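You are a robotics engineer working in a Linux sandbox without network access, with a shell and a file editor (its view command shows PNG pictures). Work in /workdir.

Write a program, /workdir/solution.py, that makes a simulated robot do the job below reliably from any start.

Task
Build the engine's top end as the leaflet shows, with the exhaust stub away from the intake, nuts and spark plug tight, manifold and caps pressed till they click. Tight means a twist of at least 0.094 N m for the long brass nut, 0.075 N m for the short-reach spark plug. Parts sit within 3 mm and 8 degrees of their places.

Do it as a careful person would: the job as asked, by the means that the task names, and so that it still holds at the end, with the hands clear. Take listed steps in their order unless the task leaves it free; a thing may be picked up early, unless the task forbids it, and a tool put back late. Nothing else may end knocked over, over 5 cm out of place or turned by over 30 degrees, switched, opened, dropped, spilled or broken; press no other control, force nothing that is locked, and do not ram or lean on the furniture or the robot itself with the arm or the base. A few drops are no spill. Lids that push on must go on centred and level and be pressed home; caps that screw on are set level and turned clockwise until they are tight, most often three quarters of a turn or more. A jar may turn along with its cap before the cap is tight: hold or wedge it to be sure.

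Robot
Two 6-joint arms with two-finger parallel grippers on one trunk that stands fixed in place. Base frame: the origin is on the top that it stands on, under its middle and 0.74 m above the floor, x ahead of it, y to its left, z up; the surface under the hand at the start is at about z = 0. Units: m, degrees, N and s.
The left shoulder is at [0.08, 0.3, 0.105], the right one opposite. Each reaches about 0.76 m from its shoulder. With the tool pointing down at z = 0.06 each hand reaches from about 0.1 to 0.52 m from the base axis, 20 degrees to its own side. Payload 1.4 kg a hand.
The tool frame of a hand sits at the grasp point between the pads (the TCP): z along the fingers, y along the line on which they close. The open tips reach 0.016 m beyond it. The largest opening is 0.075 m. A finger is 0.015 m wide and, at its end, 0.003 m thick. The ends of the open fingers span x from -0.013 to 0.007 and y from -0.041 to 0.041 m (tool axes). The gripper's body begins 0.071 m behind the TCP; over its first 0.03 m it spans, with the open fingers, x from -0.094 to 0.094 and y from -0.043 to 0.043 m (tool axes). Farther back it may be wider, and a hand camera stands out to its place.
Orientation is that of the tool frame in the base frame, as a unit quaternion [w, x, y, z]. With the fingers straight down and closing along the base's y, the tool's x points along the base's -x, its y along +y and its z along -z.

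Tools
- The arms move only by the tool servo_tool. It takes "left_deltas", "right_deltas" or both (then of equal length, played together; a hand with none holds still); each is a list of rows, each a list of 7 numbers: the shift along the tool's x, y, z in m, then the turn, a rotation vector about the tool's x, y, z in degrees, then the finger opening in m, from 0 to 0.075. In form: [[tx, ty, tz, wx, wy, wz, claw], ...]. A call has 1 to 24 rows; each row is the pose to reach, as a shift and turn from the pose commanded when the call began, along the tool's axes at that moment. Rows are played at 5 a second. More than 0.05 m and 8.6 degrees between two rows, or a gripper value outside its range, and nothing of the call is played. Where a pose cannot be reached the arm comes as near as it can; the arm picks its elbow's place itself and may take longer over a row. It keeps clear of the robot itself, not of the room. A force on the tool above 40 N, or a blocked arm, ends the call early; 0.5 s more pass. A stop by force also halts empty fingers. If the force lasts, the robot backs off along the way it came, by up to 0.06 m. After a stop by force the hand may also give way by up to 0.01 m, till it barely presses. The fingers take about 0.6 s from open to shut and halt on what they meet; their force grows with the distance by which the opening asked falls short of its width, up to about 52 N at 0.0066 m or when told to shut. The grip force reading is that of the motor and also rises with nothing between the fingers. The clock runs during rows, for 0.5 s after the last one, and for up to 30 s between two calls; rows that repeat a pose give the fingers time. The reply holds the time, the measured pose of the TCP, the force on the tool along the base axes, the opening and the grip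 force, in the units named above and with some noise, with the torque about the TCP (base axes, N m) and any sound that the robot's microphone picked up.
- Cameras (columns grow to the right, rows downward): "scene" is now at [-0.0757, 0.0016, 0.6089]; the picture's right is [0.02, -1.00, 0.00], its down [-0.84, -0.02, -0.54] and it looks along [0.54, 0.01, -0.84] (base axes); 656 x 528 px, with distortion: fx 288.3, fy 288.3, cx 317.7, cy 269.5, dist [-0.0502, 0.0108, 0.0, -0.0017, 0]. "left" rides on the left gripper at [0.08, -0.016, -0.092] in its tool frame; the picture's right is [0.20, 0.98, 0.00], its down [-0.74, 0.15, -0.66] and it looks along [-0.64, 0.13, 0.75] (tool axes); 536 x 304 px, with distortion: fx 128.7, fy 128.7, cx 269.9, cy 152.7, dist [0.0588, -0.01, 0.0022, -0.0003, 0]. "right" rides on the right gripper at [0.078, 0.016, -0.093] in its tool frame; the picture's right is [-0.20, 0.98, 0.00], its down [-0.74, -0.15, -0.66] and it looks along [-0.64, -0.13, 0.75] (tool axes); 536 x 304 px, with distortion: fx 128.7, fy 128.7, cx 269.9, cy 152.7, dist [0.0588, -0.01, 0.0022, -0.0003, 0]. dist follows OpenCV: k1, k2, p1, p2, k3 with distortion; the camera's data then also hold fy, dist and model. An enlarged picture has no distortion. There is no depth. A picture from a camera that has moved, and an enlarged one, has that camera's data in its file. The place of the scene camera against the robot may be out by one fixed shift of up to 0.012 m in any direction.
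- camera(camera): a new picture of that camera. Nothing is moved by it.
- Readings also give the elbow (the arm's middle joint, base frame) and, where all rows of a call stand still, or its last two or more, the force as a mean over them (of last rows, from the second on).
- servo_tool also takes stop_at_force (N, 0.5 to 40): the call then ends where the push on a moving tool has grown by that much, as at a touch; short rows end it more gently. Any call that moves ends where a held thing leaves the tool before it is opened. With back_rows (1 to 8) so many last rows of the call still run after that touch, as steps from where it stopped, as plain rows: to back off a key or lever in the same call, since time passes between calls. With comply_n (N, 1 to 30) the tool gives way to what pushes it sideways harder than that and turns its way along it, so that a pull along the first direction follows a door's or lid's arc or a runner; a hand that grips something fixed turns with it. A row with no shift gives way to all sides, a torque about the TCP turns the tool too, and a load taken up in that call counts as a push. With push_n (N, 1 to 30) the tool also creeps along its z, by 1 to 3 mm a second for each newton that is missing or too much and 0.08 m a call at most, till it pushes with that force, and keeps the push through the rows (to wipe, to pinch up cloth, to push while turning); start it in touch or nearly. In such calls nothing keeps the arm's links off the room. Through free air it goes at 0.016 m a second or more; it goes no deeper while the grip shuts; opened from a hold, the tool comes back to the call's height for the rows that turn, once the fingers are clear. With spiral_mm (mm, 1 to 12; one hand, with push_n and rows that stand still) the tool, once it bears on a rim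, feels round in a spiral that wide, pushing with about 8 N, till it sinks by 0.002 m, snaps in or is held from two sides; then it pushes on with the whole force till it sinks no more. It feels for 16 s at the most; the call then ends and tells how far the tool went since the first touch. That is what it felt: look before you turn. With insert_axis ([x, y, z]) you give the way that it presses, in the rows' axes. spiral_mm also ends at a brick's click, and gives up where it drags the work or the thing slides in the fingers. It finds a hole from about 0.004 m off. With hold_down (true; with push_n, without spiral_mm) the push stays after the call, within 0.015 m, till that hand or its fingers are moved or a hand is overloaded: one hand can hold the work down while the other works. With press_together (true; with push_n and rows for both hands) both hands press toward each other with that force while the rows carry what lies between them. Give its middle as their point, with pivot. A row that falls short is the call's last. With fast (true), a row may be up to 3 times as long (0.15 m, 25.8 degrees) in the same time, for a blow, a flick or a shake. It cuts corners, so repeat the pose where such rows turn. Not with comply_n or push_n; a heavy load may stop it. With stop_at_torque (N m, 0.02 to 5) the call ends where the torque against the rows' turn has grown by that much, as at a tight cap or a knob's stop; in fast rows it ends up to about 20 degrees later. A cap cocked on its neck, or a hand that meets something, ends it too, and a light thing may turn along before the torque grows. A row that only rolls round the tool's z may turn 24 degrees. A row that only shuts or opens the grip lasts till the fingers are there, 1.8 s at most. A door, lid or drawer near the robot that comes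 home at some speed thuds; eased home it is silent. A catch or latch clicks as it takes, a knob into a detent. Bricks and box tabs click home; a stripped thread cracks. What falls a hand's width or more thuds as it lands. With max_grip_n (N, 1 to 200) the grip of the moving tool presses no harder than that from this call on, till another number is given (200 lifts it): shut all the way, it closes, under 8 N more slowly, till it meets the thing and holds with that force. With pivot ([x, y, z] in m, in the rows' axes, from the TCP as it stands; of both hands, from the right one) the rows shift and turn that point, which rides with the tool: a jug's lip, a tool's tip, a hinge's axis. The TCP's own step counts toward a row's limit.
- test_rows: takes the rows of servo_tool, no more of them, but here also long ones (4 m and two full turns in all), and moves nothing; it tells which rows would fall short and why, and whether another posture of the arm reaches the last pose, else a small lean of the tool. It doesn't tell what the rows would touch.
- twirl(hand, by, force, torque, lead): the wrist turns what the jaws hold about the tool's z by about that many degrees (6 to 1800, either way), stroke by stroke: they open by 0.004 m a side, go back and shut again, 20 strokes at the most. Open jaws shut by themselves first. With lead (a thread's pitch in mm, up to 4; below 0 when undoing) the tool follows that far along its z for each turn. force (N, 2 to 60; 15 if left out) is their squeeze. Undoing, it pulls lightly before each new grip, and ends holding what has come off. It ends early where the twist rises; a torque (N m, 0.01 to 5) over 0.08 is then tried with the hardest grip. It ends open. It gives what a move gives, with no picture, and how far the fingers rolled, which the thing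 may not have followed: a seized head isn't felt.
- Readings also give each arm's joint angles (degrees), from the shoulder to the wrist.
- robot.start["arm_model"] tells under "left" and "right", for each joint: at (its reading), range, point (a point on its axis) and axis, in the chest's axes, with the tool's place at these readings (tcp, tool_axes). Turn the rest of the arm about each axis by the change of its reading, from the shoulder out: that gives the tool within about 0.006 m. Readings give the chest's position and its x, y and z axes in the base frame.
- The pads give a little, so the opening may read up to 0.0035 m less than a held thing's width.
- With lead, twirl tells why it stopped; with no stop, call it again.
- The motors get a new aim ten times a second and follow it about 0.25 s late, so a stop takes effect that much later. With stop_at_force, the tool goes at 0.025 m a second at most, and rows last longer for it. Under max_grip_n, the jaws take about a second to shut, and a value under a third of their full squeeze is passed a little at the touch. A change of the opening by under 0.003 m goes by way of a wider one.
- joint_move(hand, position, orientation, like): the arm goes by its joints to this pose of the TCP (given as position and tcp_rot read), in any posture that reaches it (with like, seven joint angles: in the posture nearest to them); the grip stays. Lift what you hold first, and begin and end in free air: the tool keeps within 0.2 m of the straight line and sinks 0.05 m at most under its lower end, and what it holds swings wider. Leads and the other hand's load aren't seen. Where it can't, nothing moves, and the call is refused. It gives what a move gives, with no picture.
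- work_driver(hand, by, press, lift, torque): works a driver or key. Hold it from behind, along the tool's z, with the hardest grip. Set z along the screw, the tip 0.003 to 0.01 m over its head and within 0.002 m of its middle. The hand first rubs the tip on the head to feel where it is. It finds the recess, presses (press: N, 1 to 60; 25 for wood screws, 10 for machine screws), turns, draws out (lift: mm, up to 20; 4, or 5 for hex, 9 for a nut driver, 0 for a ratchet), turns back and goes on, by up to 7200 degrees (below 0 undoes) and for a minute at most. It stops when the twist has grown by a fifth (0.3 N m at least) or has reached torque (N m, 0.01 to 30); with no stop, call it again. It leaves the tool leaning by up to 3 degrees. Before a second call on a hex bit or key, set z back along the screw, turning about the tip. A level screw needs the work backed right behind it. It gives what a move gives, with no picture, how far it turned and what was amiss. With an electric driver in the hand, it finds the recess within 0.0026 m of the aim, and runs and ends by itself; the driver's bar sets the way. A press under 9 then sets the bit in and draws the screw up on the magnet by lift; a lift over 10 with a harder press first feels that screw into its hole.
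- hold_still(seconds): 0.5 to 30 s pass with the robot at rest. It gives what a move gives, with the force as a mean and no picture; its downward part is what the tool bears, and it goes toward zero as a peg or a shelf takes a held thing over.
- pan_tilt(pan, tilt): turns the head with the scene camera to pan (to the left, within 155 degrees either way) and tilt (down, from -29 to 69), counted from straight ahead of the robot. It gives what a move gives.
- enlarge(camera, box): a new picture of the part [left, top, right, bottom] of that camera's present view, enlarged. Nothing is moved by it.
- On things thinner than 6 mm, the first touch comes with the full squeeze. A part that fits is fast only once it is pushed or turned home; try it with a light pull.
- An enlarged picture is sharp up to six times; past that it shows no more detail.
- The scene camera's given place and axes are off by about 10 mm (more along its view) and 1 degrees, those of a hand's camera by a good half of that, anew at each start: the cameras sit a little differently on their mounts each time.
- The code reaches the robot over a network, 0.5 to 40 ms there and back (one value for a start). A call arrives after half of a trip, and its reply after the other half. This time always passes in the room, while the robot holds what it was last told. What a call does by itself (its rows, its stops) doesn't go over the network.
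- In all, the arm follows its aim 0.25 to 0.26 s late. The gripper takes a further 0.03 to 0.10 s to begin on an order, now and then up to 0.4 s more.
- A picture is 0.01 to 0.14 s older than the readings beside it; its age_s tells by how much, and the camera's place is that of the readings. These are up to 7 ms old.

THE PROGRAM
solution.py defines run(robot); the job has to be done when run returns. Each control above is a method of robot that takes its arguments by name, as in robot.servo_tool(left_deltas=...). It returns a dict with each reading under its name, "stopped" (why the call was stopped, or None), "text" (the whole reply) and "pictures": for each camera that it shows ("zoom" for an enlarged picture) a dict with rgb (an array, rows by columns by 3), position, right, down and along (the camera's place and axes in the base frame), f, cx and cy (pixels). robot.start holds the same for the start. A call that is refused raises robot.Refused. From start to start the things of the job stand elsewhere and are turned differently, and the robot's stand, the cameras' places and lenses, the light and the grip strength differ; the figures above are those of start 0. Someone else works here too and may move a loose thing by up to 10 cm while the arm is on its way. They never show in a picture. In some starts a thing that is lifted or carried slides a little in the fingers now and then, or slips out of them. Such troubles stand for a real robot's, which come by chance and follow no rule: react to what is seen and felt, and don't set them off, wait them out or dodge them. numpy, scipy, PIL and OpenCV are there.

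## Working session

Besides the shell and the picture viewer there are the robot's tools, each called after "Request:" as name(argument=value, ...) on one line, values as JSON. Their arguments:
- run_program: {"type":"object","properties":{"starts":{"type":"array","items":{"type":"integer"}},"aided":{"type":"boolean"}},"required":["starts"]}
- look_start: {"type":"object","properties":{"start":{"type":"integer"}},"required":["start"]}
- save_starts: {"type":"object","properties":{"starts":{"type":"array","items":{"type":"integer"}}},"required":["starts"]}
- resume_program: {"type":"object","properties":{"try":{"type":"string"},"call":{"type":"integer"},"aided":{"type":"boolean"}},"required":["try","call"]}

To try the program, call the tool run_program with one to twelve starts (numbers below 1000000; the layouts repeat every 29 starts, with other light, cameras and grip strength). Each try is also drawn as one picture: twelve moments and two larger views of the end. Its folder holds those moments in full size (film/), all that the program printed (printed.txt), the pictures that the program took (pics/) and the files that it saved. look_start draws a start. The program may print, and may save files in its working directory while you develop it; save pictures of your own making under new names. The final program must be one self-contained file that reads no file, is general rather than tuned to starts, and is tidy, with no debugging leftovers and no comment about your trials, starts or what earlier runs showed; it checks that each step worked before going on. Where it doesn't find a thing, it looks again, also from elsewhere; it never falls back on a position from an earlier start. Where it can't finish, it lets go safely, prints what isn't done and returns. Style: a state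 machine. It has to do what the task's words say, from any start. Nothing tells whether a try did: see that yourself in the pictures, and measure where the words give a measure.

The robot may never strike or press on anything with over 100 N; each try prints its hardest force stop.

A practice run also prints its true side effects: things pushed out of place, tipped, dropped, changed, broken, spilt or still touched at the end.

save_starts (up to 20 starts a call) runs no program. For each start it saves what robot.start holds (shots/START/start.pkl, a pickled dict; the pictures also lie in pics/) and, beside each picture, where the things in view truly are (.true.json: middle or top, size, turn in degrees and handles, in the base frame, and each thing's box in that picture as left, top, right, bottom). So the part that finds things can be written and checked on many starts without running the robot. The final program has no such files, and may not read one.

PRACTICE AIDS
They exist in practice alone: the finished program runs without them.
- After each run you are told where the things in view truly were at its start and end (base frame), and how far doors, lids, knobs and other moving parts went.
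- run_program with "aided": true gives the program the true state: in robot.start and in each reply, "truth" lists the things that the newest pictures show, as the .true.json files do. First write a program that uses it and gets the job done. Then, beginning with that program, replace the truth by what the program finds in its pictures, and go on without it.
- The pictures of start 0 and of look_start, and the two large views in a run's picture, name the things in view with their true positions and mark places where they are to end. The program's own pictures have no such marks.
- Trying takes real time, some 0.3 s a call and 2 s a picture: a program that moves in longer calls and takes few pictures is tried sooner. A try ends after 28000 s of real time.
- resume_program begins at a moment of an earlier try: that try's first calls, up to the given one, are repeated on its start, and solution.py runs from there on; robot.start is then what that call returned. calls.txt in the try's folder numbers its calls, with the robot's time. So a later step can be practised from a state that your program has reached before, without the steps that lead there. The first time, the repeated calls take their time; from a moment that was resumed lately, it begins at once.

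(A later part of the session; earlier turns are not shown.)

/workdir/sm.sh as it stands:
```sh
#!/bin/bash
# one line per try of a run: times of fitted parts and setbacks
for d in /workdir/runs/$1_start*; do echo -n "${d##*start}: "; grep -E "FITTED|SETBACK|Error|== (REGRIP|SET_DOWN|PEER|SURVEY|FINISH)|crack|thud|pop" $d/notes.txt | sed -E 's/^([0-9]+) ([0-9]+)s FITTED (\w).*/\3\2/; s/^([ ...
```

```bash
cd /workdir && ./sm.sh 032; for s in 20 21 23; do echo "=== $s"; head -60 runs/032_start$s/notes.txt | cut -c1-170; echo ...; tail -40 runs/032_start$s/notes.txt | cut -c1-170; done
```

```text
20: d119 d166 b210 c247 h271 h309 w367 w417 w492 w567 n714 n847 n993 <519 PEER> <519 FINISH> wall 2260 cpu 296
21: d110 d159 b208 c243 h281 h309 w367 w419 w516 w596 n726 n850 n992 [575 stopped in row 8 (right hand): the] <580 REGRIP> n1144 <597 FINISH> wall 2657 cpu 336
22: d126 d182 b221 c257 h292 h328 w393 w442 w536 [340 part doesn't show in the fingers] [351 part doesn't show in the fingers] <352 SET_DOWN> w643 n773 n904 n1053 n1182 <614 SET_DOWN> s1334 s1382 r1424 m1483 r1582 <868 FINISH> wall 3569 cpu 370
23: d122 [85 part isn't where it was seen] <86 SURVEY> <100 FINISH> wall 554 cpu 89
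24: d118 d172 b216 c254 h287 h323 w380 w412 w446 w497 n636 n764 n910 n1042 s1146 <613 SET_DOWN> s1258 r1314 m1359 r1397 <776 FINISH> wall 3013 cpu 255
25: d113 d158 b204 <152 SET_DOWN> c263 h296 h324 w372 w416 w449 w493 n633 n771 <484 REGRIP> n921 <535 FINISH> wall 2172 cpu 203
26: d111 d150 b196 c235 h268 h303 w357 w398 w434 w491 n617 n757 n887 <491 FINISH> wall 2043 cpu 215
27: d115 d176 b216 [151 part isn't where it was seen] <152 SURVEY> <176 SET_DOWN> [177 servo_tool was refused: row 8 step] <178 SET_DOWN> c334 h368 h406 w438 w472 w501 w534 n682 n818 n950 <546 FINISH> wall 2140 cpu 198
=== 20
0 0s == WAKE dowel
7 5s mount left 0.80 [-8.33 4.29 7.64 -0.46 0.01 -0.38]
15 12s mount right 0.79 [5.26 -1.72 -0.57 -0.21 0.10 -0.60]
19 15s locate [0.65 0.65 0.65 0.65 0.65] [3.54 1.14 -19.5 0.33 -0.38 -0.14]
19 15s anchor 0.66 855 [-0.09 0.22 -0.14 -0.02 -0.02 -0.01] surprise 0.02
19 15s locate [0.58 0.59 0.58 0.51 0.51] [0.77 -1.54 -1.53 0.03 -0.14 -0.13]
19 15s anchor 0.59 278 [0.26 -0.10 -0.25 0.01 0.02 0.01] surprise 0.50
20 15s leaflet 0.91 [220.2 -12.0 -1.84 -0.08 1.13 -0.82]
20 15s == SURVEY dowel
32 15s anchor 0.65 735 [-2.38 0.43 -0.20 0.02 -0.20 -0.06] surprise 2.74
32 15s anchor 0.67 796 [0.37 1.12 0.51 -0.08 0.03 -0.03] surprise 1.43
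32 15s anchor 0.73 756 [0.34 -0.64 -0.37 0.04 -0.00 0.06] surprise 1.39
32 15s anchor 0.79 314 [0.07 -0.09 -0.04 0.01 0.00 0.01] surprise 0.40
32 15s anchor 0.65 735 [-0.45 -0.03 -0.24 0.01 -0.05 -0.01] surprise 1.36
32 15s anchor 0.66 763 [0.20 -0.03 0.18 -0.00 0.02 -0.00] surprise 0.74
32 15s anchor 0.74 735 [0.19 -0.08 0.06 0.00 0.01 0.01] surprise 0.84
32 15s anchor 0.78 314 [0.01 -0.03 0.00 -0.00 -0.00 0.01] surprise 0.60
32 15s anchor 0.82 160 [0.09 0.01 0.10 0.00 0.01 -0.00] surprise 0.51
32 15s anchor 0.81 137 [0.11 0.05 0.09 -0.00 0.01 -0.00] surprise 0.51
32 15s anchor 0.91 116 [0.09 -0.05 0.01 0.00 0.00 0.01] surprise 0.69
32 15s anchor 0.90 68 [0.02 -0.03 -0.01 0.00 -0.00 0.00] surprise 0.34
32 15s stub 0.00 -42.54 53.97
32 15s found cylinder 0.84 [121.8 -14.5 28.0] 53.97 0.18
32 15s found head 0.80 [123.4 262.9 11.9] 62.29 0.10
32 15s found base gasket 0.86 [-52.6 175.5 18.0] 90.01 0.19
32 15s found head gasket 0.81 [-23.3 272.2 17.8] 83.05 10.06
32 15s found manifold 0.70 [34.1 -164.1 17.1] 4.83 0.09
32 15s found red cap 0.76 [269.4 -299.5 5.82] -1.64 0.07
32 15s found suppressor cap 0.75 [-216.3 -144.0 21.5] 2.58 0.12
32 15s found spark plug 0.55 [61.2 -382.4 43.0] 64.43 0.07
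32 15s found reed valve 0.68 [145.3 -151.2 17.4] -12.96 0.03
32 15s found nut 0.75 [166.6 -342.4 9.03] 37.54 0.01
32 15s found nut 0.72 [2.59 58.4 17.0] 65.65 0.09
32 15s found nut 0.71 [29.0 -328.6 18.0] 47.71 0.03
32 15s found nut 0.66 [140.0 -230.7 9.01] 26.37 0.02
32 15s found washer 0.68 [22.5 159.0 10.5] -1.14 0.02
32 15s found washer 0.67 [18.7 194.2 10.5] -0.10 0.04
32 15s found washer 0.57 [35.1 254.7 18.5] 0.18 0.02
32 15s found washer 0.57 [35.0 302.8 18.5] 0.37 0.01
32 15s found dowel 0.67 [9.62 -472.5 9.43] 6.01 0.08
32 15s found dowel 0.63 [-131.6 -111.5 9.48] -7.09 0.09
34 49s locate [0.62 0.62 0.62 0.52 0.55] [-1.04 1.42 1.17 -0.56 2.17 2.81]
34 49s anchor 0.63 768 [-0.15 -0.03 0.08 0.01 -0.03 0.00] surprise 0.08
36 52s anchor 0.66 604 [0.07 -0.90 0.36 0.18 0.20 -0.05] surprise 1.55
39 60s locate [0.61 0.61 0.62 0.61 0.52] [-8.52 7.77 2.02 2.91 0.49 -1.14]
39 60s anchor 0.66 734 [0.06 0.14 0.36 -0.04 0.05 -0.03] surprise 0.23
41 64s anchor 0.70 656 [0.82 -0.25 -0.90 -0.01 0.16 0.10] surprise 1.66
42 68s == SEARCH dowel
42 68s looked 0 497
42 68s == SEARCH dowel
42 68s == CHOOSE dowel
42 68s plan 2.53 right 25 spare 14 shallow 0 slide 0 lift -7.8 bite 5.2 tips 40.0 False [-131.6 -111.5 9.48] None
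42 68s == APPROACH dowel
44 76s anchor 0.68 117 [1.41 1.46 -2.12 0.16 0.40 -0.40] surprise 2.98
44 76s refind dowel 0.49 [0.35 0.05 -0.09] z -0.12 tilt 0.13 unrest 0.12
44 76s plan 2.05 right 30 spare 14 shallow 0 slide 0 lift -7.6 bite 5.3 tips 40.0 False [-131.3 -111.5 9.39] None
44 76s == TAKE dowel
45 78s settled 1 [-0.32 0.60 -1.25] trim [0.00 0.00 0.00]
47 80s settled 2 [0.90 0.64 -0.67] trim [0.39 -0.54 -2.11]
48 81s closed 8.00 [-0.81 -0.40 -0.42 0.13 0.03 -0.16]
...
492 924s swung 3.60 [-0.45 -0.58 0.21] [1.91 1.06 -1.17]
493 927s swung 3.33 [-0.84 -0.87 -0.26] [1.49 0.62 -1.31]
494 932s swung 3.07 [0.23 1.12 0.58] [1.60 1.18 -1.02]
495 936s swung 2.80 [0.23 0.42 0.42] [1.71 1.39 -0.81]
496 940s swung 2.53 [0.76 -0.48 -0.45] [2.09 1.15 -1.03]
497 944s swung 2.27 [-0.68 -0.44 -0.44] [1.75 0.93 -1.25]
498 948s swung 2.00 [0.62 -0.14 0.92] [2.06 0.86 -0.79]
499 952s swung 1.73 [0.02 0.15 -0.46] [2.07 0.93 -1.02]
500 956s swung 1.47 [1.65 0.17 0.87] [2.90 1.02 -0.59]
501 960s swung 1.20 [-1.60 -0.91 0.02] [2.10 0.56 -0.58]
502 964s swung 0.93 [0.02 0.35 -1.17] [2.11 0.74 -1.16]
503 968s swung 0.67 [0.65 -1.64 0.51] [2.44 -0.08 -0.91]
504 973s swung 0.40 [-0.08 0.57 -0.70] [2.39 0.20 -1.25]
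505 977s swung 0.13 [-0.17 -0.60 0.65] [2.31 -0.10 -0.93]
506 981s swung -0.13 [1.03 0.19 -0.03] [2.82 -0.00 -0.94]
506 981s == TIGHTEN nut
508 984s tighten 12.50 lag 0.68 Mz 0.06 [0.34 -0.40 -0.13]
509 984s tighten 12.50 lag 0.20 Mz 0.11 [-0.65 -0.01 -0.08]
510 985s tighten 12.50 lag 0.53 Mz 0.19 [-0.61 -0.00 0.04]
511 986s tighten 12.50 lag 0.64 Mz 0.14 [-0.26 -0.16 -0.44]
512 987s tighten 12.50 lag 1.04 Mz 0.28 [-0.56 -0.35 0.80]
513 988s tighten 12.90 lag 1.14 Mz 0.19 [1.38 -1.46 0.93]
514 989s tighten 13.70 lag 1.20 Mz 0.24 [-1.53 -0.61 0.75]
514 989s == RELEASE nut
514 989s released [-1.53 -0.61 0.75 -0.28 0.33 -40.8]
516 993s == CHECK nut
519 993s anchor 0.71 140 [0.05 -0.20 -0.13 -0.07 0.01 -0.01] surprise 0.65
519 993s check nut 0.75 [0.67 0.76 0.83] [0.46 0.17 0.19 0.54 -0.00 35.0] home 0.37
519 993s FITTED nut
519 993s == CHOOSE nut
519 993s == PEER nut
519 993s == SEARCH nut
519 993s looked 0 0
519 993s == SEARCH nut
519 993s == CHOOSE nut
519 993s == SEARCH nut
519 993s looked 0 0
519 993s == SEARCH nut
519 993s == CHOOSE nut
519 993s == FINISH nut
=== 21
0 0s == WAKE dowel
7 5s mount left 0.77 [-4.79 -1.14 3.15 -0.19 -0.23 0.01]
15 12s mount right 0.73 [-1.56 -1.57 2.75 -0.03 -0.32 0.13]
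19 16s locate [0.64 0.63 0.64 0.64 0.64] [7.05 6.35 -3.62 -0.85 0.61 0.10]
19 16s anchor 0.65 852 [0.14 -0.01 0.14 -0.01 0.02 0.01] surprise 0.02
19 16s locate [0.61 0.61 0.61 0.52 0.52] [-0.62 -1.04 -1.78 -0.02 -0.14 0.01]
19 16s anchor 0.61 278 [0.26 -0.01 -0.32 0.00 0.02 -0.00] surprise 0.52
20 16s leaflet 0.86 [226.9 -0.76 -0.69 -0.03 -0.05 -0.22]
20 16s == SURVEY dowel
32 16s anchor 0.58 428 [-2.52 -0.23 -0.00 0.06 -0.18 -0.01] surprise 2.00
32 16s anchor 0.61 762 [-0.31 1.45 0.05 -0.11 -0.04 -0.02] surprise 1.79
32 16s anchor 0.69 768 [0.71 -0.34 0.04 0.03 0.05 0.01] surprise 0.94
32 16s anchor 0.82 539 [-0.02 -0.35 -0.14 0.02 -0.01 0.03] surprise 0.99
32 16s anchor 0.58 427 [-0.17 0.03 -0.08 0.00 -0.02 -0.01] surprise 0.71
32 16s anchor 0.61 752 [-0.06 0.02 -0.01 0.00 -0.01 -0.01] surprise 0.95
32 16s anchor 0.72 723 [0.19 -0.00 0.12 -0.00 0.02 0.00] surprise 0.46
32 16s anchor 0.82 539 [0.03 -0.06 0.02 -0.00 0.00 0.01] surprise 0.64
32 16s anchor 0.71 128 [0.02 0.02 0.01 -0.00 0.00 -0.00] surprise 0.10
32 16s anchor 0.76 248 [0.13 0.07 0.05 -0.00 0.01 -0.01] surprise 0.65
32 16s anchor 0.95 73 [0.10 -0.03 0.06 0.00 0.01 0.00] surprise 0.47
32 16s anchor 0.91 132 [0.06 -0.04 0.03 0.00 0.00 0.00] surprise 0.46
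32 16s stub 0.00 63.74 -29.82
32 16s found cylinder 0.77 [127.6 89.1 28.0] 150.18 0.15
32 16s found head 0.78 [174.9 362.7 11.9] 101.42 0.10
32 16s found base gasket 0.86 [-52.4 175.4 17.9] 89.98 0.09
32 16s found head gasket 0.79 [-53.0 285.3 18.4] 89.98 0.73
32 16s found manifold 0.72 [-154.9 -38.4 17.1] 6.03 0.01
32 16s found red cap 0.79 [10.0 -437.9 5.83] -3.39 0.07
32 16s found suppressor cap 0.78 [-212.3 -127.9 21.5] 3.21 0.04
32 16s found reed valve 0.71 [3.93 -195.4 26.4] 49.24 0.06
32 16s found nut 0.73 [133.6 -165.1 9.01] 10.22 0.01
32 16s found nut 0.71 [152.3 -106.7 9.02] 51.81 0.01
32 16s found nut 0.71 [157.8 -3.23 9.00] 38.69 0.01
32 16s found nut 0.65 [215.6 -271.6 9.01] 77.93 0.00
32 16s found washer 0.66 [22.4 292.6 10.5] -0.02 0.01
32 16s found washer 0.65 [21.9 190.6 10.5] 0.98 0.02
32 16s found washer 0.61 [35.2 158.6 18.5] -0.07 0.01
32 16s found washer 0.61 [35.1 254.7 18.5] -1.02 0.01
32 16s found dowel 0.69 [119.3 -340.7 9.48] -8.10 0.05
32 16s found dowel 0.67 [225.0 -374.4 9.46] -4.14 0.03
34 50s locate [0.61 0.61 0.61 0.61 0.61] [-5.06 -1.86 1.01 -2.93 2.35 1.98]
34 50s anchor 0.61 770 [0.33 -0.07 0.13 -0.00 0.08 0.01] surprise 0.17
36 53s anchor 0.65 661 [0.31 -0.43 0.12 0.09 0.06 -0.02] surprise 0.69
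39 61s locate [0.59 0.59 0.59 0.59 0.55] [0.25 -4.85 0.63 0.50 5.16 -2.92]
39 61s anchor 0.64 713 [0.19 0.19 0.19 -0.03 0.06 -0.02] surprise 0.16
41 65s anchor 0.70 630 [0.73 0.76 0.29 -0.05 0.10 0.08] surprise 1.27
42 69s == SEARCH dowel
42 69s looked 0 0
42 69s == SEARCH dowel
42 69s == CHOOSE dowel
42 69s plan 1.90 right 20 spare 14 shallow 0 slide 0 lift -7.8 bite 5.2 tips 32.5 False [119.3 -340.7 9.48] None
42 69s == APPROACH dowel
44 76s anchor 0.80 190 [0.95 -1.23 2.68 -0.29 -0.44 -0.07] surprise 2.49
44 76s refind dowel 0.58 [-0.55 0.38 -0.07] z -0.10 tilt 0.17 unrest 0.10
44 76s plan 1.38 right 20 spare 14 shallow 0 slide 0 lift -7.7 bite 5.2 tips 32.5 False [118.7 -340.3 9.41] None
44 76s == TAKE dowel
47 79s settled 3 [-0.79 0.23 -0.17] trim [0.66 2.44 -4.03]
49 81s settled 2 [-1.08 -1.18 0.23] trim [-0.77 0.75 -3.66]
50 82s closed 7.70 [0.96 1.22 -0.72 -0.41 -0.44 -0.11]
52 84s == OFFER dowel
...
570 1092s swung 1.00 [-0.27 -0.27 -0.16] [0.46 -0.04 -0.52]
571 1096s swung 0.67 [-1.16 0.29 0.25] [-0.12 0.10 -0.40]
572 1101s swung 0.33 [0.46 0.98 -0.98] [0.10 0.60 -0.88]
573 1105s swung 0.00 [0.09 -0.81 1.10] [0.15 0.19 -0.33]
574 1108s !! {'stopped': 'stopped in row 8 (right hand): the held thing left the tool; the commanded pose is now the measured one'}
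575 1109s SETBACK stopped in row 8 (right hand): the held thing left the tool; the commanded pose is now the measured one
575 1109s == RECOVER nut
575 1109s == RELEASE nut
575 1109s released [11.0 7.13 0.64 1.82 -1.44 -21.6]
577 1112s == CHECK nut
578 1112s anchor 0.74 233 [0.04 0.01 0.02 -0.00 0.00 -0.00] surprise 0.35
580 1112s anchor 0.76 183 [0.10 0.14 -0.15 -0.01 -0.01 -0.01] surprise 0.60
580 1112s check nut 0.60 [0.75 0.04 0.68] [0.24 -0.10 0.23 -0.27 -0.23 45.1] home 0.60
580 1112s == REGRIP nut
580 1112s regrip 1.36 20.00 0 (66, 66)
581 1115s settled 1 [0.05 -0.81 1.34] trim [0.15 0.19 -0.33]
582 1116s settled 1 [-0.11 -0.97 1.06] trim [0.15 0.19 -0.33]
583 1117s == SCREW nut
584 1118s swung 0.65 [-0.02 0.36 -1.56] [0.14 0.37 -1.11]
585 1123s swung 0.32 [0.08 -0.38 1.42] [0.18 0.18 -0.41]
586 1128s swung -0.02 [-0.23 -0.65 0.07] [0.07 -0.15 -0.37]
587 1134s swung -0.35 [1.53 -1.38 -0.08] [0.83 -0.84 -0.41]
587 1134s == TIGHTEN nut
589 1137s tighten 13.60 lag 0.48 Mz -0.01 [-0.88 -0.97 -0.90]
590 1138s tighten 12.30 lag 0.55 Mz 0.10 [-0.46 -0.15 -0.89]
591 1139s tighten 12.90 lag 1.99 Mz 0.36 [-0.07 0.58 -1.17]
592 1141s tighten 13.60 lag 1.52 Mz 0.23 [1.21 1.70 -0.88]
592 1141s == RELEASE nut
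592 1141s released [1.21 1.70 -0.88 0.15 -0.17 13.5]
594 1144s == CHECK nut
595 1144s anchor 0.74 235 [0.04 0.01 0.02 -0.00 0.00 -0.00] surprise 0.33
597 1144s anchor 0.76 206 [0.09 0.02 -0.16 -0.04 0.00 0.04] surprise 0.66
597 1144s check nut 0.64 [0.72 0.05 0.77] [0.15 -0.02 0.33 -0.01 -0.23 32.4] home 0.35
597 1144s FITTED nut
597 1144s == CHOOSE spark plug
597 1144s == SEARCH spark plug
597 1144s looked 0 0
597 1144s == SEARCH spark plug
597 1144s == CHOOSE spark plug
597 1144s == FINISH spark plug
=== 23
0 0s == WAKE dowel
7 5s mount left 0.73 [2.18 1.77 -10.9 -0.58 -0.17 0.57]
15 12s mount right 0.74 [0.24 2.43 -4.41 -0.14 -0.03 0.13]
19 15s locate [0.66 0.66 0.66 0.66 0.66] [2.35 -0.83 -10.2 0.59 0.11 -0.42]
19 15s anchor 0.65 859 [-0.11 -0.20 -0.15 0.01 -0.01 0.00] surprise 0.02
19 15s locate [0.62 0.62 0.62 0.52 0.49] [-5.69 1.85 -1.24 0.06 -0.08 -0.28]
19 15s anchor 0.62 278 [0.33 -0.33 -0.23 0.03 0.03 0.00] surprise 0.52
20 15s leaflet 0.85 [223.8 62.3 0.89 0.03 -0.40 -0.76]
20 15s == SURVEY dowel
32 15s anchor 0.61 948 [-2.36 1.32 -0.12 -0.05 -0.19 -0.10] surprise 2.66
32 15s anchor 0.68 803 [0.63 0.12 0.42 -0.02 0.04 0.02] surprise 1.18
32 15s anchor 0.80 805 [0.27 -0.57 -0.20 0.03 0.00 0.04] surprise 1.12
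32 15s anchor 0.83 273 [0.04 0.03 0.05 -0.00 0.00 0.00] surprise 0.24
32 15s anchor 0.61 948 [-0.34 0.17 -0.20 -0.01 -0.03 -0.01] surprise 1.07
32 15s anchor 0.68 763 [0.22 0.01 0.21 -0.00 0.02 -0.00] surprise 0.63
32 15s anchor 0.79 805 [0.04 -0.13 -0.04 0.00 -0.00 0.01] surprise 0.73
32 15s anchor 0.83 273 [0.05 -0.06 -0.02 0.00 0.00 0.01] surprise 0.54
32 15s anchor 0.85 286 [0.11 0.08 0.10 -0.00 0.01 -0.00] surprise 0.54
32 15s anchor 0.87 142 [0.10 0.05 0.09 -0.00 0.01 -0.00] surprise 0.50
32 15s anchor 0.91 122 [0.12 -0.05 0.03 0.00 0.01 0.01] surprise 0.79
32 15s stub 51.29 -22.01 109.70
32 15s found cylinder 0.83 [144.5 167.6 28.0] 109.70 0.28
32 15s found head 0.82 [-136.6 58.8 11.9] 132.93 0.10
32 15s found base gasket 0.87 [-27.2 177.7 17.9] 92.08 0.14
32 15s found head gasket 0.86 [-38.5 280.6 18.9] 83.28 0.40
32 15s found manifold 0.73 [-183.4 -181.3 17.2] 5.02 0.12
32 15s found red cap 0.80 [196.6 -241.2 5.79] -4.42 0.03
32 15s found suppressor cap 0.80 [-108.7 -66.3 21.5] 3.59 0.09
32 15s found spark plug 0.62 [-106.8 -119.5 34.0] 76.27 0.22
32 15s found reed valve 0.56 [216.1 -322.4 17.4] 107.01 0.16
32 15s found nut 0.84 [97.3 -166.1 9.00] 54.61 0.02
32 15s found nut 0.73 [-49.7 -242.8 18.0] 25.67 0.02
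32 15s found nut 0.72 [11.3 -453.7 9.01] 30.26 0.02
32 15s found nut 0.66 [-175.0 -278.5 9.00] 72.97 0.01
32 15s found washer 0.63 [35.2 254.8 18.5] 0.57 0.01
32 15s found washer 0.61 [35.1 206.6 18.5] 0.01 0.01
32 15s found washer 0.57 [35.2 158.6 18.5] -1.79 0.01
32 15s found washer 0.57 [35.1 303.0 18.5] 0.31 0.00
32 15s found dowel 0.62 [153.8 -20.6 9.44] -5.86 0.09
32 15s found dowel 0.44 [-19.0 -113.5 13.0] 89.71 90.71
34 48s locate [0.65 0.65 0.65 0.42 0.46] [2.30 1.02 0.88 0.55 1.11 1.04]
34 48s anchor 0.66 768 [0.23 0.03 -0.01 -0.01 0.04 -0.00] surprise 0.09
36 52s anchor 0.68 621 [-0.25 0.28 -0.36 0.26 0.04 -0.24] surprise 2.02
39 59s locate [0.57 0.57 0.49 0.57 0.57] [8.52 -4.47 0.60 -4.17 -1.12 0.68]
39 59s anchor 0.63 719 [-0.10 0.09 0.25 -0.04 0.00 -0.02] surprise 0.16
41 63s anchor 0.69 635 [0.15 -0.27 -1.09 -0.29 -0.14 -0.01] surprise 1.74
42 67s == SEARCH dowel
42 67s looked 0 508
42 67s == SEARCH dowel
42 67s == CHOOSE dowel
42 67s plan 3.65 right -40 spare 14 shallow 0 slide 0 lift -7.9 bite 5.6 tips 40.0 False [153.8 -20.6 9.44] None
42 67s == APPROACH dowel
44 76s refind dowel 0.65 [0.41 -0.39 -0.17] z -0.24 tilt 0.09 unrest 0.23
44 76s plan 3.15 right -40 spare 14 shallow 0 slide 0 lift -7.8 bite 5.6 tips 40.0 False [154.3 -21.0 9.27] None
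44 76s == TAKE dowel
46 78s settled 2 [-0.13 -0.19 -0.98] trim [-0.48 0.27 -2.25]
48 80s settled 2 [0.75 0.47 1.46] trim [-0.55 0.02 -3.32]
49 81s closed 8.10 [-0.75 -0.47 -1.90 0.08 -0.21 -0.45]
51 83s == OFFER dowel
51 83s placing 1.88 30.00 0 (0, 0)
...
74 112s lower 0 [0.85 -0.02 7.75 0.31 -0.18 0.02]
75 113s lower 0 [0.84 -0.12 6.85 0.31 -0.18 -0.02]
76 118s lower 2 [1.48 -2.04 0.04 -1.06 0.25 -0.20]
76 118s == RELEASE dowel
76 118s released [1.48 -2.04 0.04 -1.06 0.25 -0.20]
78 122s == CHECK dowel
79 122s anchor 0.70 701 [0.21 0.09 0.02 -0.00 0.01 -0.00] surprise 1.92
81 122s anchor 0.69 559 [0.50 0.15 -0.69 -0.03 0.04 0.00] surprise 1.50
81 122s check dowel 0.42 [0.34 0.00 0.45] [-0.42 0.13 -0.74 -0.24 0.42 0.16] home 0.42
81 122s FITTED dowel
81 122s == CHOOSE dowel
81 122s plan 4.99 right 50 spare 14 shallow 0 slide 1 lift -0.4 bite 5.0 tips 9.2 False [-19.0 -113.5 13.0] None
81 122s == APPROACH dowel
83 127s anchor 0.62 312 [-0.78 -0.19 0.15 -0.05 0.02 0.07] surprise 1.41
83 127s refind dowel 0.33 [30.3 11.7 0.32] z 8.09 tilt 87.60 unrest 10.91
85 130s anchor 0.63 319 [0.18 -0.04 -0.01 -0.02 -0.01 -0.05] surprise 1.85
85 130s refind dowel 0.30 [28.1 8.43 -0.73] z 7.38 tilt 89.77 unrest 7.64
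85 130s SETBACK the part isn't where it was seen
85 130s == RECOVER dowel
86 131s == SURVEY dowel
100 140s anchor 0.79 669 [-0.08 -0.08 0.00 0.00 -0.00 0.01] surprise 1.15
100 140s anchor 0.72 732 [-0.08 -0.05 -0.02 0.00 -0.00 -0.00] surprise 0.83
100 140s anchor 0.79 806 [0.00 0.01 0.05 -0.00 0.01 -0.01] surprise 1.64
100 140s anchor 0.83 274 [0.03 0.03 0.04 -0.00 0.01 -0.00] surprise 0.33
100 140s anchor 0.79 669 [-0.19 -0.00 -0.11 0.00 -0.02 -0.00] surprise 1.04
100 140s anchor 0.73 689 [0.00 -0.04 0.02 0.00 0.00 -0.00] surprise 0.67
100 140s anchor 0.79 807 [0.01 -0.05 0.02 -0.00 0.00 0.00] surprise 0.83
100 140s anchor 0.83 274 [0.03 -0.02 0.01 0.00 0.00 0.00] surprise 0.32
100 140s anchor 0.85 287 [0.03 0.01 0.04 0.00 0.00 -0.00] surprise 0.41
100 140s anchor 0.87 142 [0.03 0.01 0.03 0.00 0.00 -0.00] surprise 0.37
100 140s anchor 0.91 122 [0.06 -0.02 0.01 0.00 0.00 0.00] surprise 0.72
100 140s == SEARCH dowel
100 140s looked 0 0
100 140s == SEARCH dowel
100 140s == CHOOSE dowel
100 140s == SEARCH dowel
100 140s looked 0 0
100 140s == SEARCH dowel
100 140s == CHOOSE dowel
100 140s == FINISH dowel
```

```bash
cd /workdir && cat src/i_surveying.py src/f_seeing.py
```

```text
# ---------------------------------------------------------------- getting one's bearings

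GROUND = np.array(list(itertools.product(range(-45, 676, 15), range(-540, 541, 15), [0.0])))


def find_mount(arm):
    """Finds where the hand's camera really sits from how it sees the fingers."""
    seen = []
    for opening in (70, 40, 10):
        arm.jaws(opening)
        view = arm.look(apply(arm.tool, (-5, 0, -25)), 300)
        seen.append((view, *outline(fingers(arm.opening), np.eye(4), arm.mount[:3, 3])))
    guesses = []
    for depth in range(-20, 21, 4):
        T = arm.given_mount @ shift(z=depth)
        score, moved = peak(sum(view.slide(*view.trace(inv(T), *edges), 45) for view, *edges in seen))
        guesses.append((score, T @ shift(*(-moved * (108 - depth) / view.f))))
    guess = max(guesses, key=lambda each: each[0])[1]
    fit = Fit([(*each, lambda x: inv(nudged(guess, x))) for each in seen], [8] * 3 + [0.3] * 3, 10)
    note("mount", arm.hand, fit.score, gap(arm.given_mount, nudged(guess, fit.x)))  #D
    if fit.score < FAINT:
        raise Setback("the fingers don't show in the hand's camera")
    arm.mount = nudged(guess, fit.x)


def find_bench(rig):
    """Places the bench roughly by the engine's blue plate, then finely by its edges and the robot's own feet."""
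    world, whole = rig.world, rig.lenses["scene"]
    spots = np.array([(x, y, 8.0) for x in range(100, 600, 4) for y in range(-350, 350, 4)])
    spots = spots[whole.shows(whole.project(spots))]
    u, v = whole.project(spots).round().astype(int).T
    blueness = whole.tones[v, u] @ (-1, 0, 1)
    blue = spots[blueness > 0.28 * np.median(blueness) + 0.72 * np.percentile(blueness, 99.5)]
    blue = blue[np.linalg.norm(blue - np.median(blue, 0), axis=1) < 150]
    if len(blue) < 100:
        raise Setback("the engine's plate isn't in view")
    world.calibration = calibration = Calibration(np.percentile(blue[:, 0], 2) + 60, np.percentile(blue[:, 1], 98) - 68)
    view = rig.scene(rig.scene_pixel((-100, -30, 0)), 430)
    if not locate(world, view, rig.head_pose):
        raise Setback("the engine isn't in view")
    base = world.base
    view.near = []
    locate(world, view, lambda: base @ calibration.head(whole.read), sum(FOOTING).moved(base))


def find_leaflet(rig):
    view = rig.scene(rig.scene_pixel((260, 0, 100)), 600)
    found = []
    for y, yaw in itertools.product((-80, 0, 80), range(-12, 13, 3)):
        T = shift(215, y) @ turn(2, yaw)
        edges, small = outline(LEAFLET, T, view.eye), view.halved()
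        moved = peak(small.slide(*small.trace(inv(view.T) @ T, *edges), 25))[1]
        middle = apply(T, edges[0]).mean(0)
        T = shift(*small.on_level(small.project(middle) + moved, middle[2]) - middle) @ T
        fit = Fit([(view, *edges, lambda x: inv(view.T) @ nudged(T, x))], (30, 30, 1, 0.1, 1, 5), 14)
        found.append((fit.score, nudged(T, fit.x)))
    score, T = max(found, key=lambda each: each[0])
    note("leaflet", score, gap(np.eye(4), T))  #D
    mark(view, apply(T, edges[0]))  #D
    if score < FAINT:
        raise Setback("the leaflet isn't in view")
    rig.world.leaflet = shift(*T[:2, 3]) @ turn(2, yaw_of(T))


def scene_tiles(rig):
    """Overlapping enlargements of all of the table that the arms reach."""
    lens, f = rig.lenses["scene"], 1050
    size = np.array([lens.width, lens.height]) * lens.f / f
    tiles = []
    far, near = (rig.scene_pixel(apply(rig.world.base, (x, 0, 0)))[1] for x in (700, -70))
    for v in np.linspace(far + size[1] / 2, near - size[1] / 2, 3):
        for u in np.linspace(-1, 1, 4) * (min(0.95 * lens.f, lens.width / 2) - size[0] / 2) + lens.centre[0]:
            tiles.append(rig.scene((u, v), f))
    return tiles


def facing(arm, point, back, height, lean, roll=0.0):
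    """The tool's pose on the arm's side of a point, leaning toward it."""
    x, y, _ = point - apply(arm.world.base, foot(arm.hand))
    return (shift(*point) @ turn(2, math.degrees(math.atan2(y, x))) @ shift(-back, 0, height)
            @ turn(1, -lean) @ turn(2, roll) @ DOWN)


def find_arm(arm):
    """Learns an arm's errors by looking at the engine from two sides."""
    for learn, posture in ((locate, (60, 245, 28, 0)), (anchor, (130, 165, 20, 50 * SIDE[arm.hand]))):
        arm.travel(arm.told(facing(arm, np.zeros(3), *posture)), claw=60)
        if not learn(arm.world, arm.look((0, -15, 80), 250), arm.camera_pose):
            raise Setback("the hand's camera doesn't show the engine")
    arm.park()


def open_ground(world):
    """A test for spots at which a loose part may be, with a margin."""
    solids, ground = world.furniture(), np.array([solid(apply(world.base, GROUND))])
    solids = solids[(solids[:, 7] > 30) & (np.hypot(*solids[:, :2].T) > 100)]
    return lambda spots, margin: (beside(solids, spots).min(0) > -margin) & (beside(ground, spots)[0] < 20 + margin)


def table_spots(world):
    """Spots all over the table, at the height of a small part."""
    spots = np.r_[apply(world.base, GROUND), np.array(HOLDERS)[:, :3]]
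    solids = world.solids()
    spots[:, 2] = floor_under(solids, spots, 4) + 4
    return spots[spots[:, 2] < 23]


def in_sight(view, spots, bodies, farthest=math.inf):
    """Which of the spots show well in a picture."""
    local, back = apply(inv(view.T), spots), view.eye - spots
    seen = (view.shows(view.pixels(local), 0.06 * view.height) & (unit(local)[:, 2] > 0.65)
            & (np.linalg.norm(back, axis=1) < farthest) & (unit(back)[:, 2] > 0.5))
    if seen.any():
        seen[seen] = ~hidden(spots[seen], view.eye, bodies + view.near)
    return seen


def vantages(rig, spots, farthest=340):
    """Arms and readings at which the hand's camera sees some of the spots, and which; those that see most come first."""
    world = rig.world
    solids, bodies, found = world.solids(), world.bodies() + rig.stands(), []
    for arm, swing, reach, roll in itertools.product(rig.arms, range(-125, 126, 25), (190, 320, 450), (0, -55, 55, -110, 110)):
        x, y, _ = apply(world.base, foot(arm.hand) + reach * turn(2, swing)[:3, 0])
        q = arm.reading(facing(arm, np.array([x, y, 0]), 0, 125, 8, roll))
        if leeway(q) > 2 and room(arm, q, solids, 20, shy=18) > 16:
            lens, tool = copy.copy(rig.lenses[arm.hand]), arm.frames(q)[-1]
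            lens.T, lens.near = tool @ arm.mount, [(fingers(0), tool)]
            worth = 1.6 - np.linalg.norm(spots - lens.eye, axis=1) / farthest
            if worth @ in_sight(lens, spots, [], farthest) > 0.7 * max((each[0] for each in found), default=0):
                seen = in_sight(lens, spots, bodies, farthest)
                found.append((worth @ seen, arm, q, seen))
    return [each[1:] for each in sorted(found, key=lambda each: -each[0]) if each[0] > 0]


def look_out(rig, spots):
    """Takes a hand's camera to where it shows many of the spots. Gives its pictures and which spots are dealt with."""
    for arm, q, seen in vantages(rig, spots)[:4]:
        try:
            arm.other.park()
            arm.travel(q, claw=0)
        except Setback:
            continue
        wanted, views = spots[seen], []
        while len(wanted):
            ways = unit(wanted - arm.camera_pose()[:3, 3])
            middle = (ways @ ways.T > 0.93).sum(1).argmax()
            views.append(arm.look(wanted[middle], 300))
            anchor(rig.world, views[-1], arm.camera_pose)
            wanted = wanted[~in_sight(views[-1], wanted, []) & (ways @ ways[middle] < 0.99)]
        return views, seen
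    return [], np.ones(len(spots), bool)


# ---------------------------------------------------------------- finding things in pictures

TRACE, FAINT, CLEAR = 0.29, 0.38, 0.56


def edges_in(view, shape, others, most):
    """The edge points of a fixed shape that a picture shows, and their directions."""
    inside = view.shows(view.project(shape.edges[:, 0]), -10)
    return outline(Shape(shape.faces, shape.edges[inside]), np.eye(4), view.eye, others, most)


def match(views, kind, T, spread, others, reach=5, trust=0.55):
    """Fits a part to pictures. Gives how well it shows there, with that much trust in what is hidden, and its pose."""
    place, start, score = about(T, kind.middle), None, 0.0
    for width in (reach, 3):
        edges, share = [], 0.0
        for view in views:
            points, along = outline(kind.shape, T, view.eye, most=260)
            spots, screens = apply(T, points), others + [body for body in view.near if body[0] is not kind.shape]
            seen = view.tells_of(spots) & ~hidden(spots, view.eye, screens, 2.5)
            if seen.sum() >= max(12, 0.3 * len(seen)):
                edges.append((view, points[seen], along[seen], lambda x, back=inv(view.T): back @ place(x)))
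                share = max(share, seen.mean())
        if not edges:
            return 0.0, T
        fit = Fit(edges, spread, width, start)
        T, start = place(fit.x), fit.x
        score = fit.score * min(1.0, trust + (1 - trust) * share / 0.75) * min(1.0, 0.4 + 3 * fit.variety)
        if score < 0.25:
            break
    return score, T


def facing_right(views, kind, T, others, bias):
    """T, or T turned by half a turn if the cylinder's stub shows better so, by more than the bias."""
    def evidence(P):
        total = 0.0
        for view in views:
            screens = others + [(kind.shape, P)] + [body for body in view.near if body[0] is not kind.shape]
            points, along = outline(STUB, P, view.eye, screens)
            if len(points) > 10:
                fit = Fit([(view, points, along, lambda x: inv(view.T) @ nudged(P, x))], [0.5] * 3 + [0.1] * 3, 3)
                total += (fit.score - 0.33) * fit.count
        return total

    if kind is CYLINDER:  #D
        note("stub", evidence(T), evidence(T @ turn(2, 180)), yaw_of(T))  #D
    return T @ turn(2, 180) if kind is CYLINDER and evidence(T @ turn(2, 180)) > evidence(T) + bias else T


def follow(view, kind, guesses, spread, others, stray, normal):
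    """Finds a part that is near one of the guessed poses, up to stray away in the plane with that normal."""
    middle = apply(guesses[0], kind.middle)
    scale = view.f / apply(inv(view.T), middle)[2]
    small = view.halved(round(math.log2(kind.radius * scale / 32)))
    reach, found = min(int(stray * scale * small.f / view.f) + 2, 70), []
    for T in guesses:
        points, along = outline(kind.shape, T, view.eye, most=200)
        score, moved = peak(small.slide(*small.trace(inv(view.T) @ T, points, along), reach))
        middle = apply(T, kind.middle)
        ray = small.rays(small.project(middle) + moved)
        found.append((score, shift(*view.eye - middle + ray * ((middle - view.eye) @ normal) / (ray @ normal)) @ T))
    starts = guesses[:1] + [T for _, T in sorted(found, key=lambda each: -each[0])[:3]]
    return max((match([view], kind, T, spread, others, 7) for T in starts), key=lambda each: each[0])


def tint(view, kind, T, others):
    """The part's colour against that of the wood."""
    points = apply(T, kind.middle + 0.85 * (kind.skin[::1 + len(kind.skin) // 150] - kind.middle))
    uv = view.project(points[~hidden(points, view.eye, others)])
    u, v = uv[view.shows(uv)].round().astype(int).T
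    if not len(u):
        return np.zeros(3)
    return np.median(colour_of(view.rgb[v, u]), 0) - view.wood


def hunt(floors, view, kind, tilts, allowed):
    """Poses at which the picture has edges like those of a part at rest, with rough scores."""
    cell, found = 0.12 * view.f, []
    spans = [(np.arange(n) + 0.5) * size / n for size in (view.width, view.height) for n in [math.ceil(size / cell)]]
    pixels = np.array(list(itertools.product(*spans)))
    ledges = floors[floors[:, 7] > 18][:, (0, 1, 7)] + (0, 0, kind.height / 3)
    spots = np.r_[view.on_level(pixels[view.rays(pixels)[:, 2] < -0.25], 6 + kind.height / 3),
                  ledges[view.shows(view.project(ledges))]]
    for x, y, z in spots[allowed(spots, 0.1 * np.linalg.norm(spots - view.eye, axis=1))]:
        across = 2 * kind.radius * view.f / apply(inv(view.T), (x, y, z))[2]
        small = view.halved(round(math.log2(across / 42)))
        reach = min(int(0.06 * small.f) + 2, 70)
        for tilt in tilts if across > 13 else ():
            period = kind.period if tilt % 180 == 0 else 180 if kind.reversible and tilt == 90 else 360
            for yaw in range(0, period or 1, 12 if kind.radius > 30 else 45 if kind is WASHER else 20):
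                T = kind.resting(x, y, z - kind.height / 3, yaw, tilt)
                edges = small.trace(inv(view.T) @ T, *kind.sketch(apply(inv(T), view.eye)))
                found.append((*peak(small.slide(*edges, reach)), small, T))
    poses = []
    for score, moved, small, T in sorted(found, key=lambda each: -each[0])[:40]:
        middle = apply(T, kind.middle)
        T = shift(*small.on_level(small.project(middle) + moved, middle[2]) - middle) @ T
        rests = [P for P in supported(floors, kind, T, view.eye) if allowed(apply(P, kind.middle)[None], 0)[0]]
        poses += [(score * likeness(view, kind, P, []), view, P) for P in rests]
    return poses


def looseness(kind, T):
    """How far the pose of a part at rest may differ from a guess at it."""
    rocking = 5 if kind.height < 2 else 0.3 if abs(T[2, 2]) > 0.99 else 3
    return 4, 4, 0.3 + 0.4 * rocking, rocking, rocking, 12


def likeness(view, kind, T, others):
    """1 where the picture has the part's colour, less the more it differs."""
    colour = tint(view, kind, T, others)
    excess = np.maximum(np.maximum(kind.tints[0] - colour, colour - kind.tints[1]), 0)
    return max(0.4, 1 - float(excess @ (1, 2.5, 2.5)))


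def at_rest(world, view, kind, T, reach, trust):
    """The part that a picture shows near a pose. It scores less where its colour or the way it lies is unlikely."""
    others = world.bodies()
    score, T = match([view], kind, T, looseness(kind, T), others, reach, trust)
    if score > FAINT:
        score *= likeness(view, kind, T, others + view.near)
        score -= 0.035 * min(max(unrest(world.solids(), kind, T) - 1.2, 0), 4)
        score -= (0.1 if kind.radius > 40 else 0.02) * (kind.tilt(T) > 45)
    return Part(kind, T, score, view.eye)


def sightings(world, views, kind, tilts, allowed, tries):
    """Parts of a kind that the pictures may show, where allowed(spots, margin) holds."""
    floors, tried, parts = world.floors(), [], []
    for view in views:
        if view.explained is None:
            built = sum((part.kind.shape.moved(part.T) for part in world.parts if part.fitted), BENCH)
            view.explain(*edges_in(view, built, view.near, 3000))
    rough = sorted((each for view in views for each in hunt(floors, view, kind, tilts, allowed)), key=lambda e: -e[0])
    for _, view, T in rough:
        spot = apply(T, kind.middle)
        known = any(norm(spot - part.middle) < 8 for part in world.parts)
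        if len(tried) < tries and not known and sum(norm(spot - other) < kind.radius for other in tried) < 4:
            tried.append(spot)
            parts.append(at_rest(world, view, kind, T, *((8, 0.55) if kind.radius > 20 else (4, 0.25))))
    return parts


def discover(world, views, kind, allowed):
    """Adds to the world the parts of a kind that it lacks or suspects, as far as the pictures show them.
    A part that shows clearly takes the place of smaller ones that were seen in it."""
    seen, kept = [part for part in world.loose(kind) if part.suspect], []
    world.parts = [part for part in world.parts if part not in seen]
    wanted = sum(step.kind is kind for step in STEPS) - sum(part.kind is kind for part in world.parts)
    mirages = [part for part in world.mirages if part.kind is kind]
    firm = [part for part in world.parts if part.fitted or part.kind.radius > 0.6 * kind.radius]
    for tilts in (kind.rests[:1], kind.rests[1:]):
        if sum(part.score > CLEAR + 0.1 for part in kept) < wanted:
            seen, kept = seen + sightings(world, views, kind, tilts, allowed, 12 + 12 * wanted), []
            for part in sorted(seen, key=lambda each: -each.score):
                rivals = kept + (firm if part.score > CLEAR else world.parts + mirages)
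                if (part.score > min(0.5, FAINT + 0.04 * len(mirages)) and len(kept) < wanted
                        and not any(map(part.overlaps, rivals))):
                    kept.append(part)
    for part in kept:
        part.T = facing_right(views, kind, part.T, world.bodies(), 0)
        note("found", kind.name, part.score, part.middle, yaw_of(part.T), tilt_of(part.T))  #D
    world.parts = [part for part in world.parts if not any(each.overlaps(part) for each in kept)] + kept


def by_size(world, view, kind, T):
    """The pose near T that suits a close picture best, whatever the part may rest on."""
    sight = unit(view.eye - apply(T, kind.middle))
    found = [match([view], kind, shift(*depth * sight) @ T, (5, 5, 5, 2, 2, 8), world.bodies(), 7) for depth in (0, -7, 7)]
    return max(found, key=lambda each: each[0] + 0.02 * (each is found[0]))[1]


def confirm(world, view, part):
    """Corrects a loose part's pose by a picture from elsewhere, or suspects it if that doesn't show it."""
    kind, middle, sight = part.kind, part.middle, unit(part.eye - part.middle)
    world.parts.remove(part)
    guesses = [part.T] + supported(world.floors(), kind, part.T, part.eye)
    bulky = kind.radius > 11 and kind.height > 2
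    guesses += [by_size(world, view, kind, shift(*depth * sight) @ part.T) for depth in (8, 16, 24) if bulky]
    seen = [at_rest(world, view, kind, T, 8, 0.55) for T in guesses]
    for tilt in kind.rests:
        seen += sightings(world, [view], kind, [tilt],
                          lambda spots, margin: np.linalg.norm(spots - middle, axis=1) < 35 + margin, 4)
    best = max(seen, key=lambda found: found.score + 0.025 * (found is seen[0])
               - 0.012 * min(norm(np.cross(found.middle - middle, sight)), 8))
    best.T = by_size(world, view, kind, best.T) if bulky else best.T
    note("refind", kind.name, best.score, best.middle - middle, "z", kind.underside(best.T), "tilt", tilt_of(best.T), "unrest", unrest(world.solids(), kind, best.T))  #D
    mark_part([view], kind, best.T)  #D
    part.suspect = best.score < (TRACE if part.score > CLEAR and norm(best.middle - middle) < 1.5 else FAINT)
    if part.suspect:
        part.score = min(part.score, FAINT + 0.05)
    else:
        if kind is CYLINDER and best.T[:3, 0] @ part.T[:3, 0] < 0:
            best.T = best.T @ turn(2, 180)
        part.T, part.eye = facing_right([view], kind, best.T, world.bodies(), 10), best.eye
        part.score = max(best.score, CLEAR)
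    world.parts.append(part)


def anchor(world, view, camera, shape=BENCH, reach=8):
    """Teaches the calibration what the fixed edges in a picture say about the pose that camera() gives."""
    T = view.T = camera()
    points, along = edges_in(view, shape, view.near + world.bodies()[1:], 1000)
    if len(points) < 70:
        return 0.0
    J = world.calibration.slopes(camera)
    spread = world.calibration.spread(J)
    fit = Fit([(view, points, along, lambda x: inv(nudged(T, x)))], spread, reach)
    surprise = math.sqrt(fit.x @ np.linalg.solve(spread, fit.x))
    note("anchor", fit.score, fit.count, fit.x, "surprise", surprise)  #D
    if fit.score < FAINT or surprise > 8:
        return 0.0
    world.calibration.learn(J, fit)
    view.T = camera()
    mark(view, points)  #D
    return fit.score


def locate(world, view, camera, shape=BENCH):
    """As anchor, for a picture in which the shape may be far from where it is expected."""
    T = view.T = camera()
    points, along = outline(shape, np.eye(4), view.eye, view.near, 1200)
    inside = view.shows(view.project(points))
    if inside.sum() < 70:
        return 0.0
    points, along, small, guesses = points[inside], along[inside], view.halved(), []
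    ahead = unit(points.mean(0) - view.eye)
    for roll, depth in itertools.product((-6, -3, 0, 3, 6), (-20, 0, 20)):
        guess = nudged(T, np.r_[ahead * depth, ahead * roll])
        score, moved = peak(small.slide(*small.trace(inv(guess), points, along), 40))
        guesses.append((score, guess @ shift(*(-moved * apply(inv(guess), points.mean(0))[2] / small.f))))
    spread = world.calibration.spread(world.calibration.slopes(camera))
    fits = [Fit([(view, points, along, lambda x: inv(nudged(T, x)))], spread, 12, gap(T, guess))
            for _, guess in sorted(guesses, key=lambda each: -each[0])[:5]]
    best = max(fits, key=lambda fit: fit.score)
    note("locate", [fit.score for fit in fits], best.x)  #D
    if best.score < FAINT:
        return 0.0
    world.calibration.assume(camera, nudged(T, best.x))
    return anchor(world, view, camera, shape)
```

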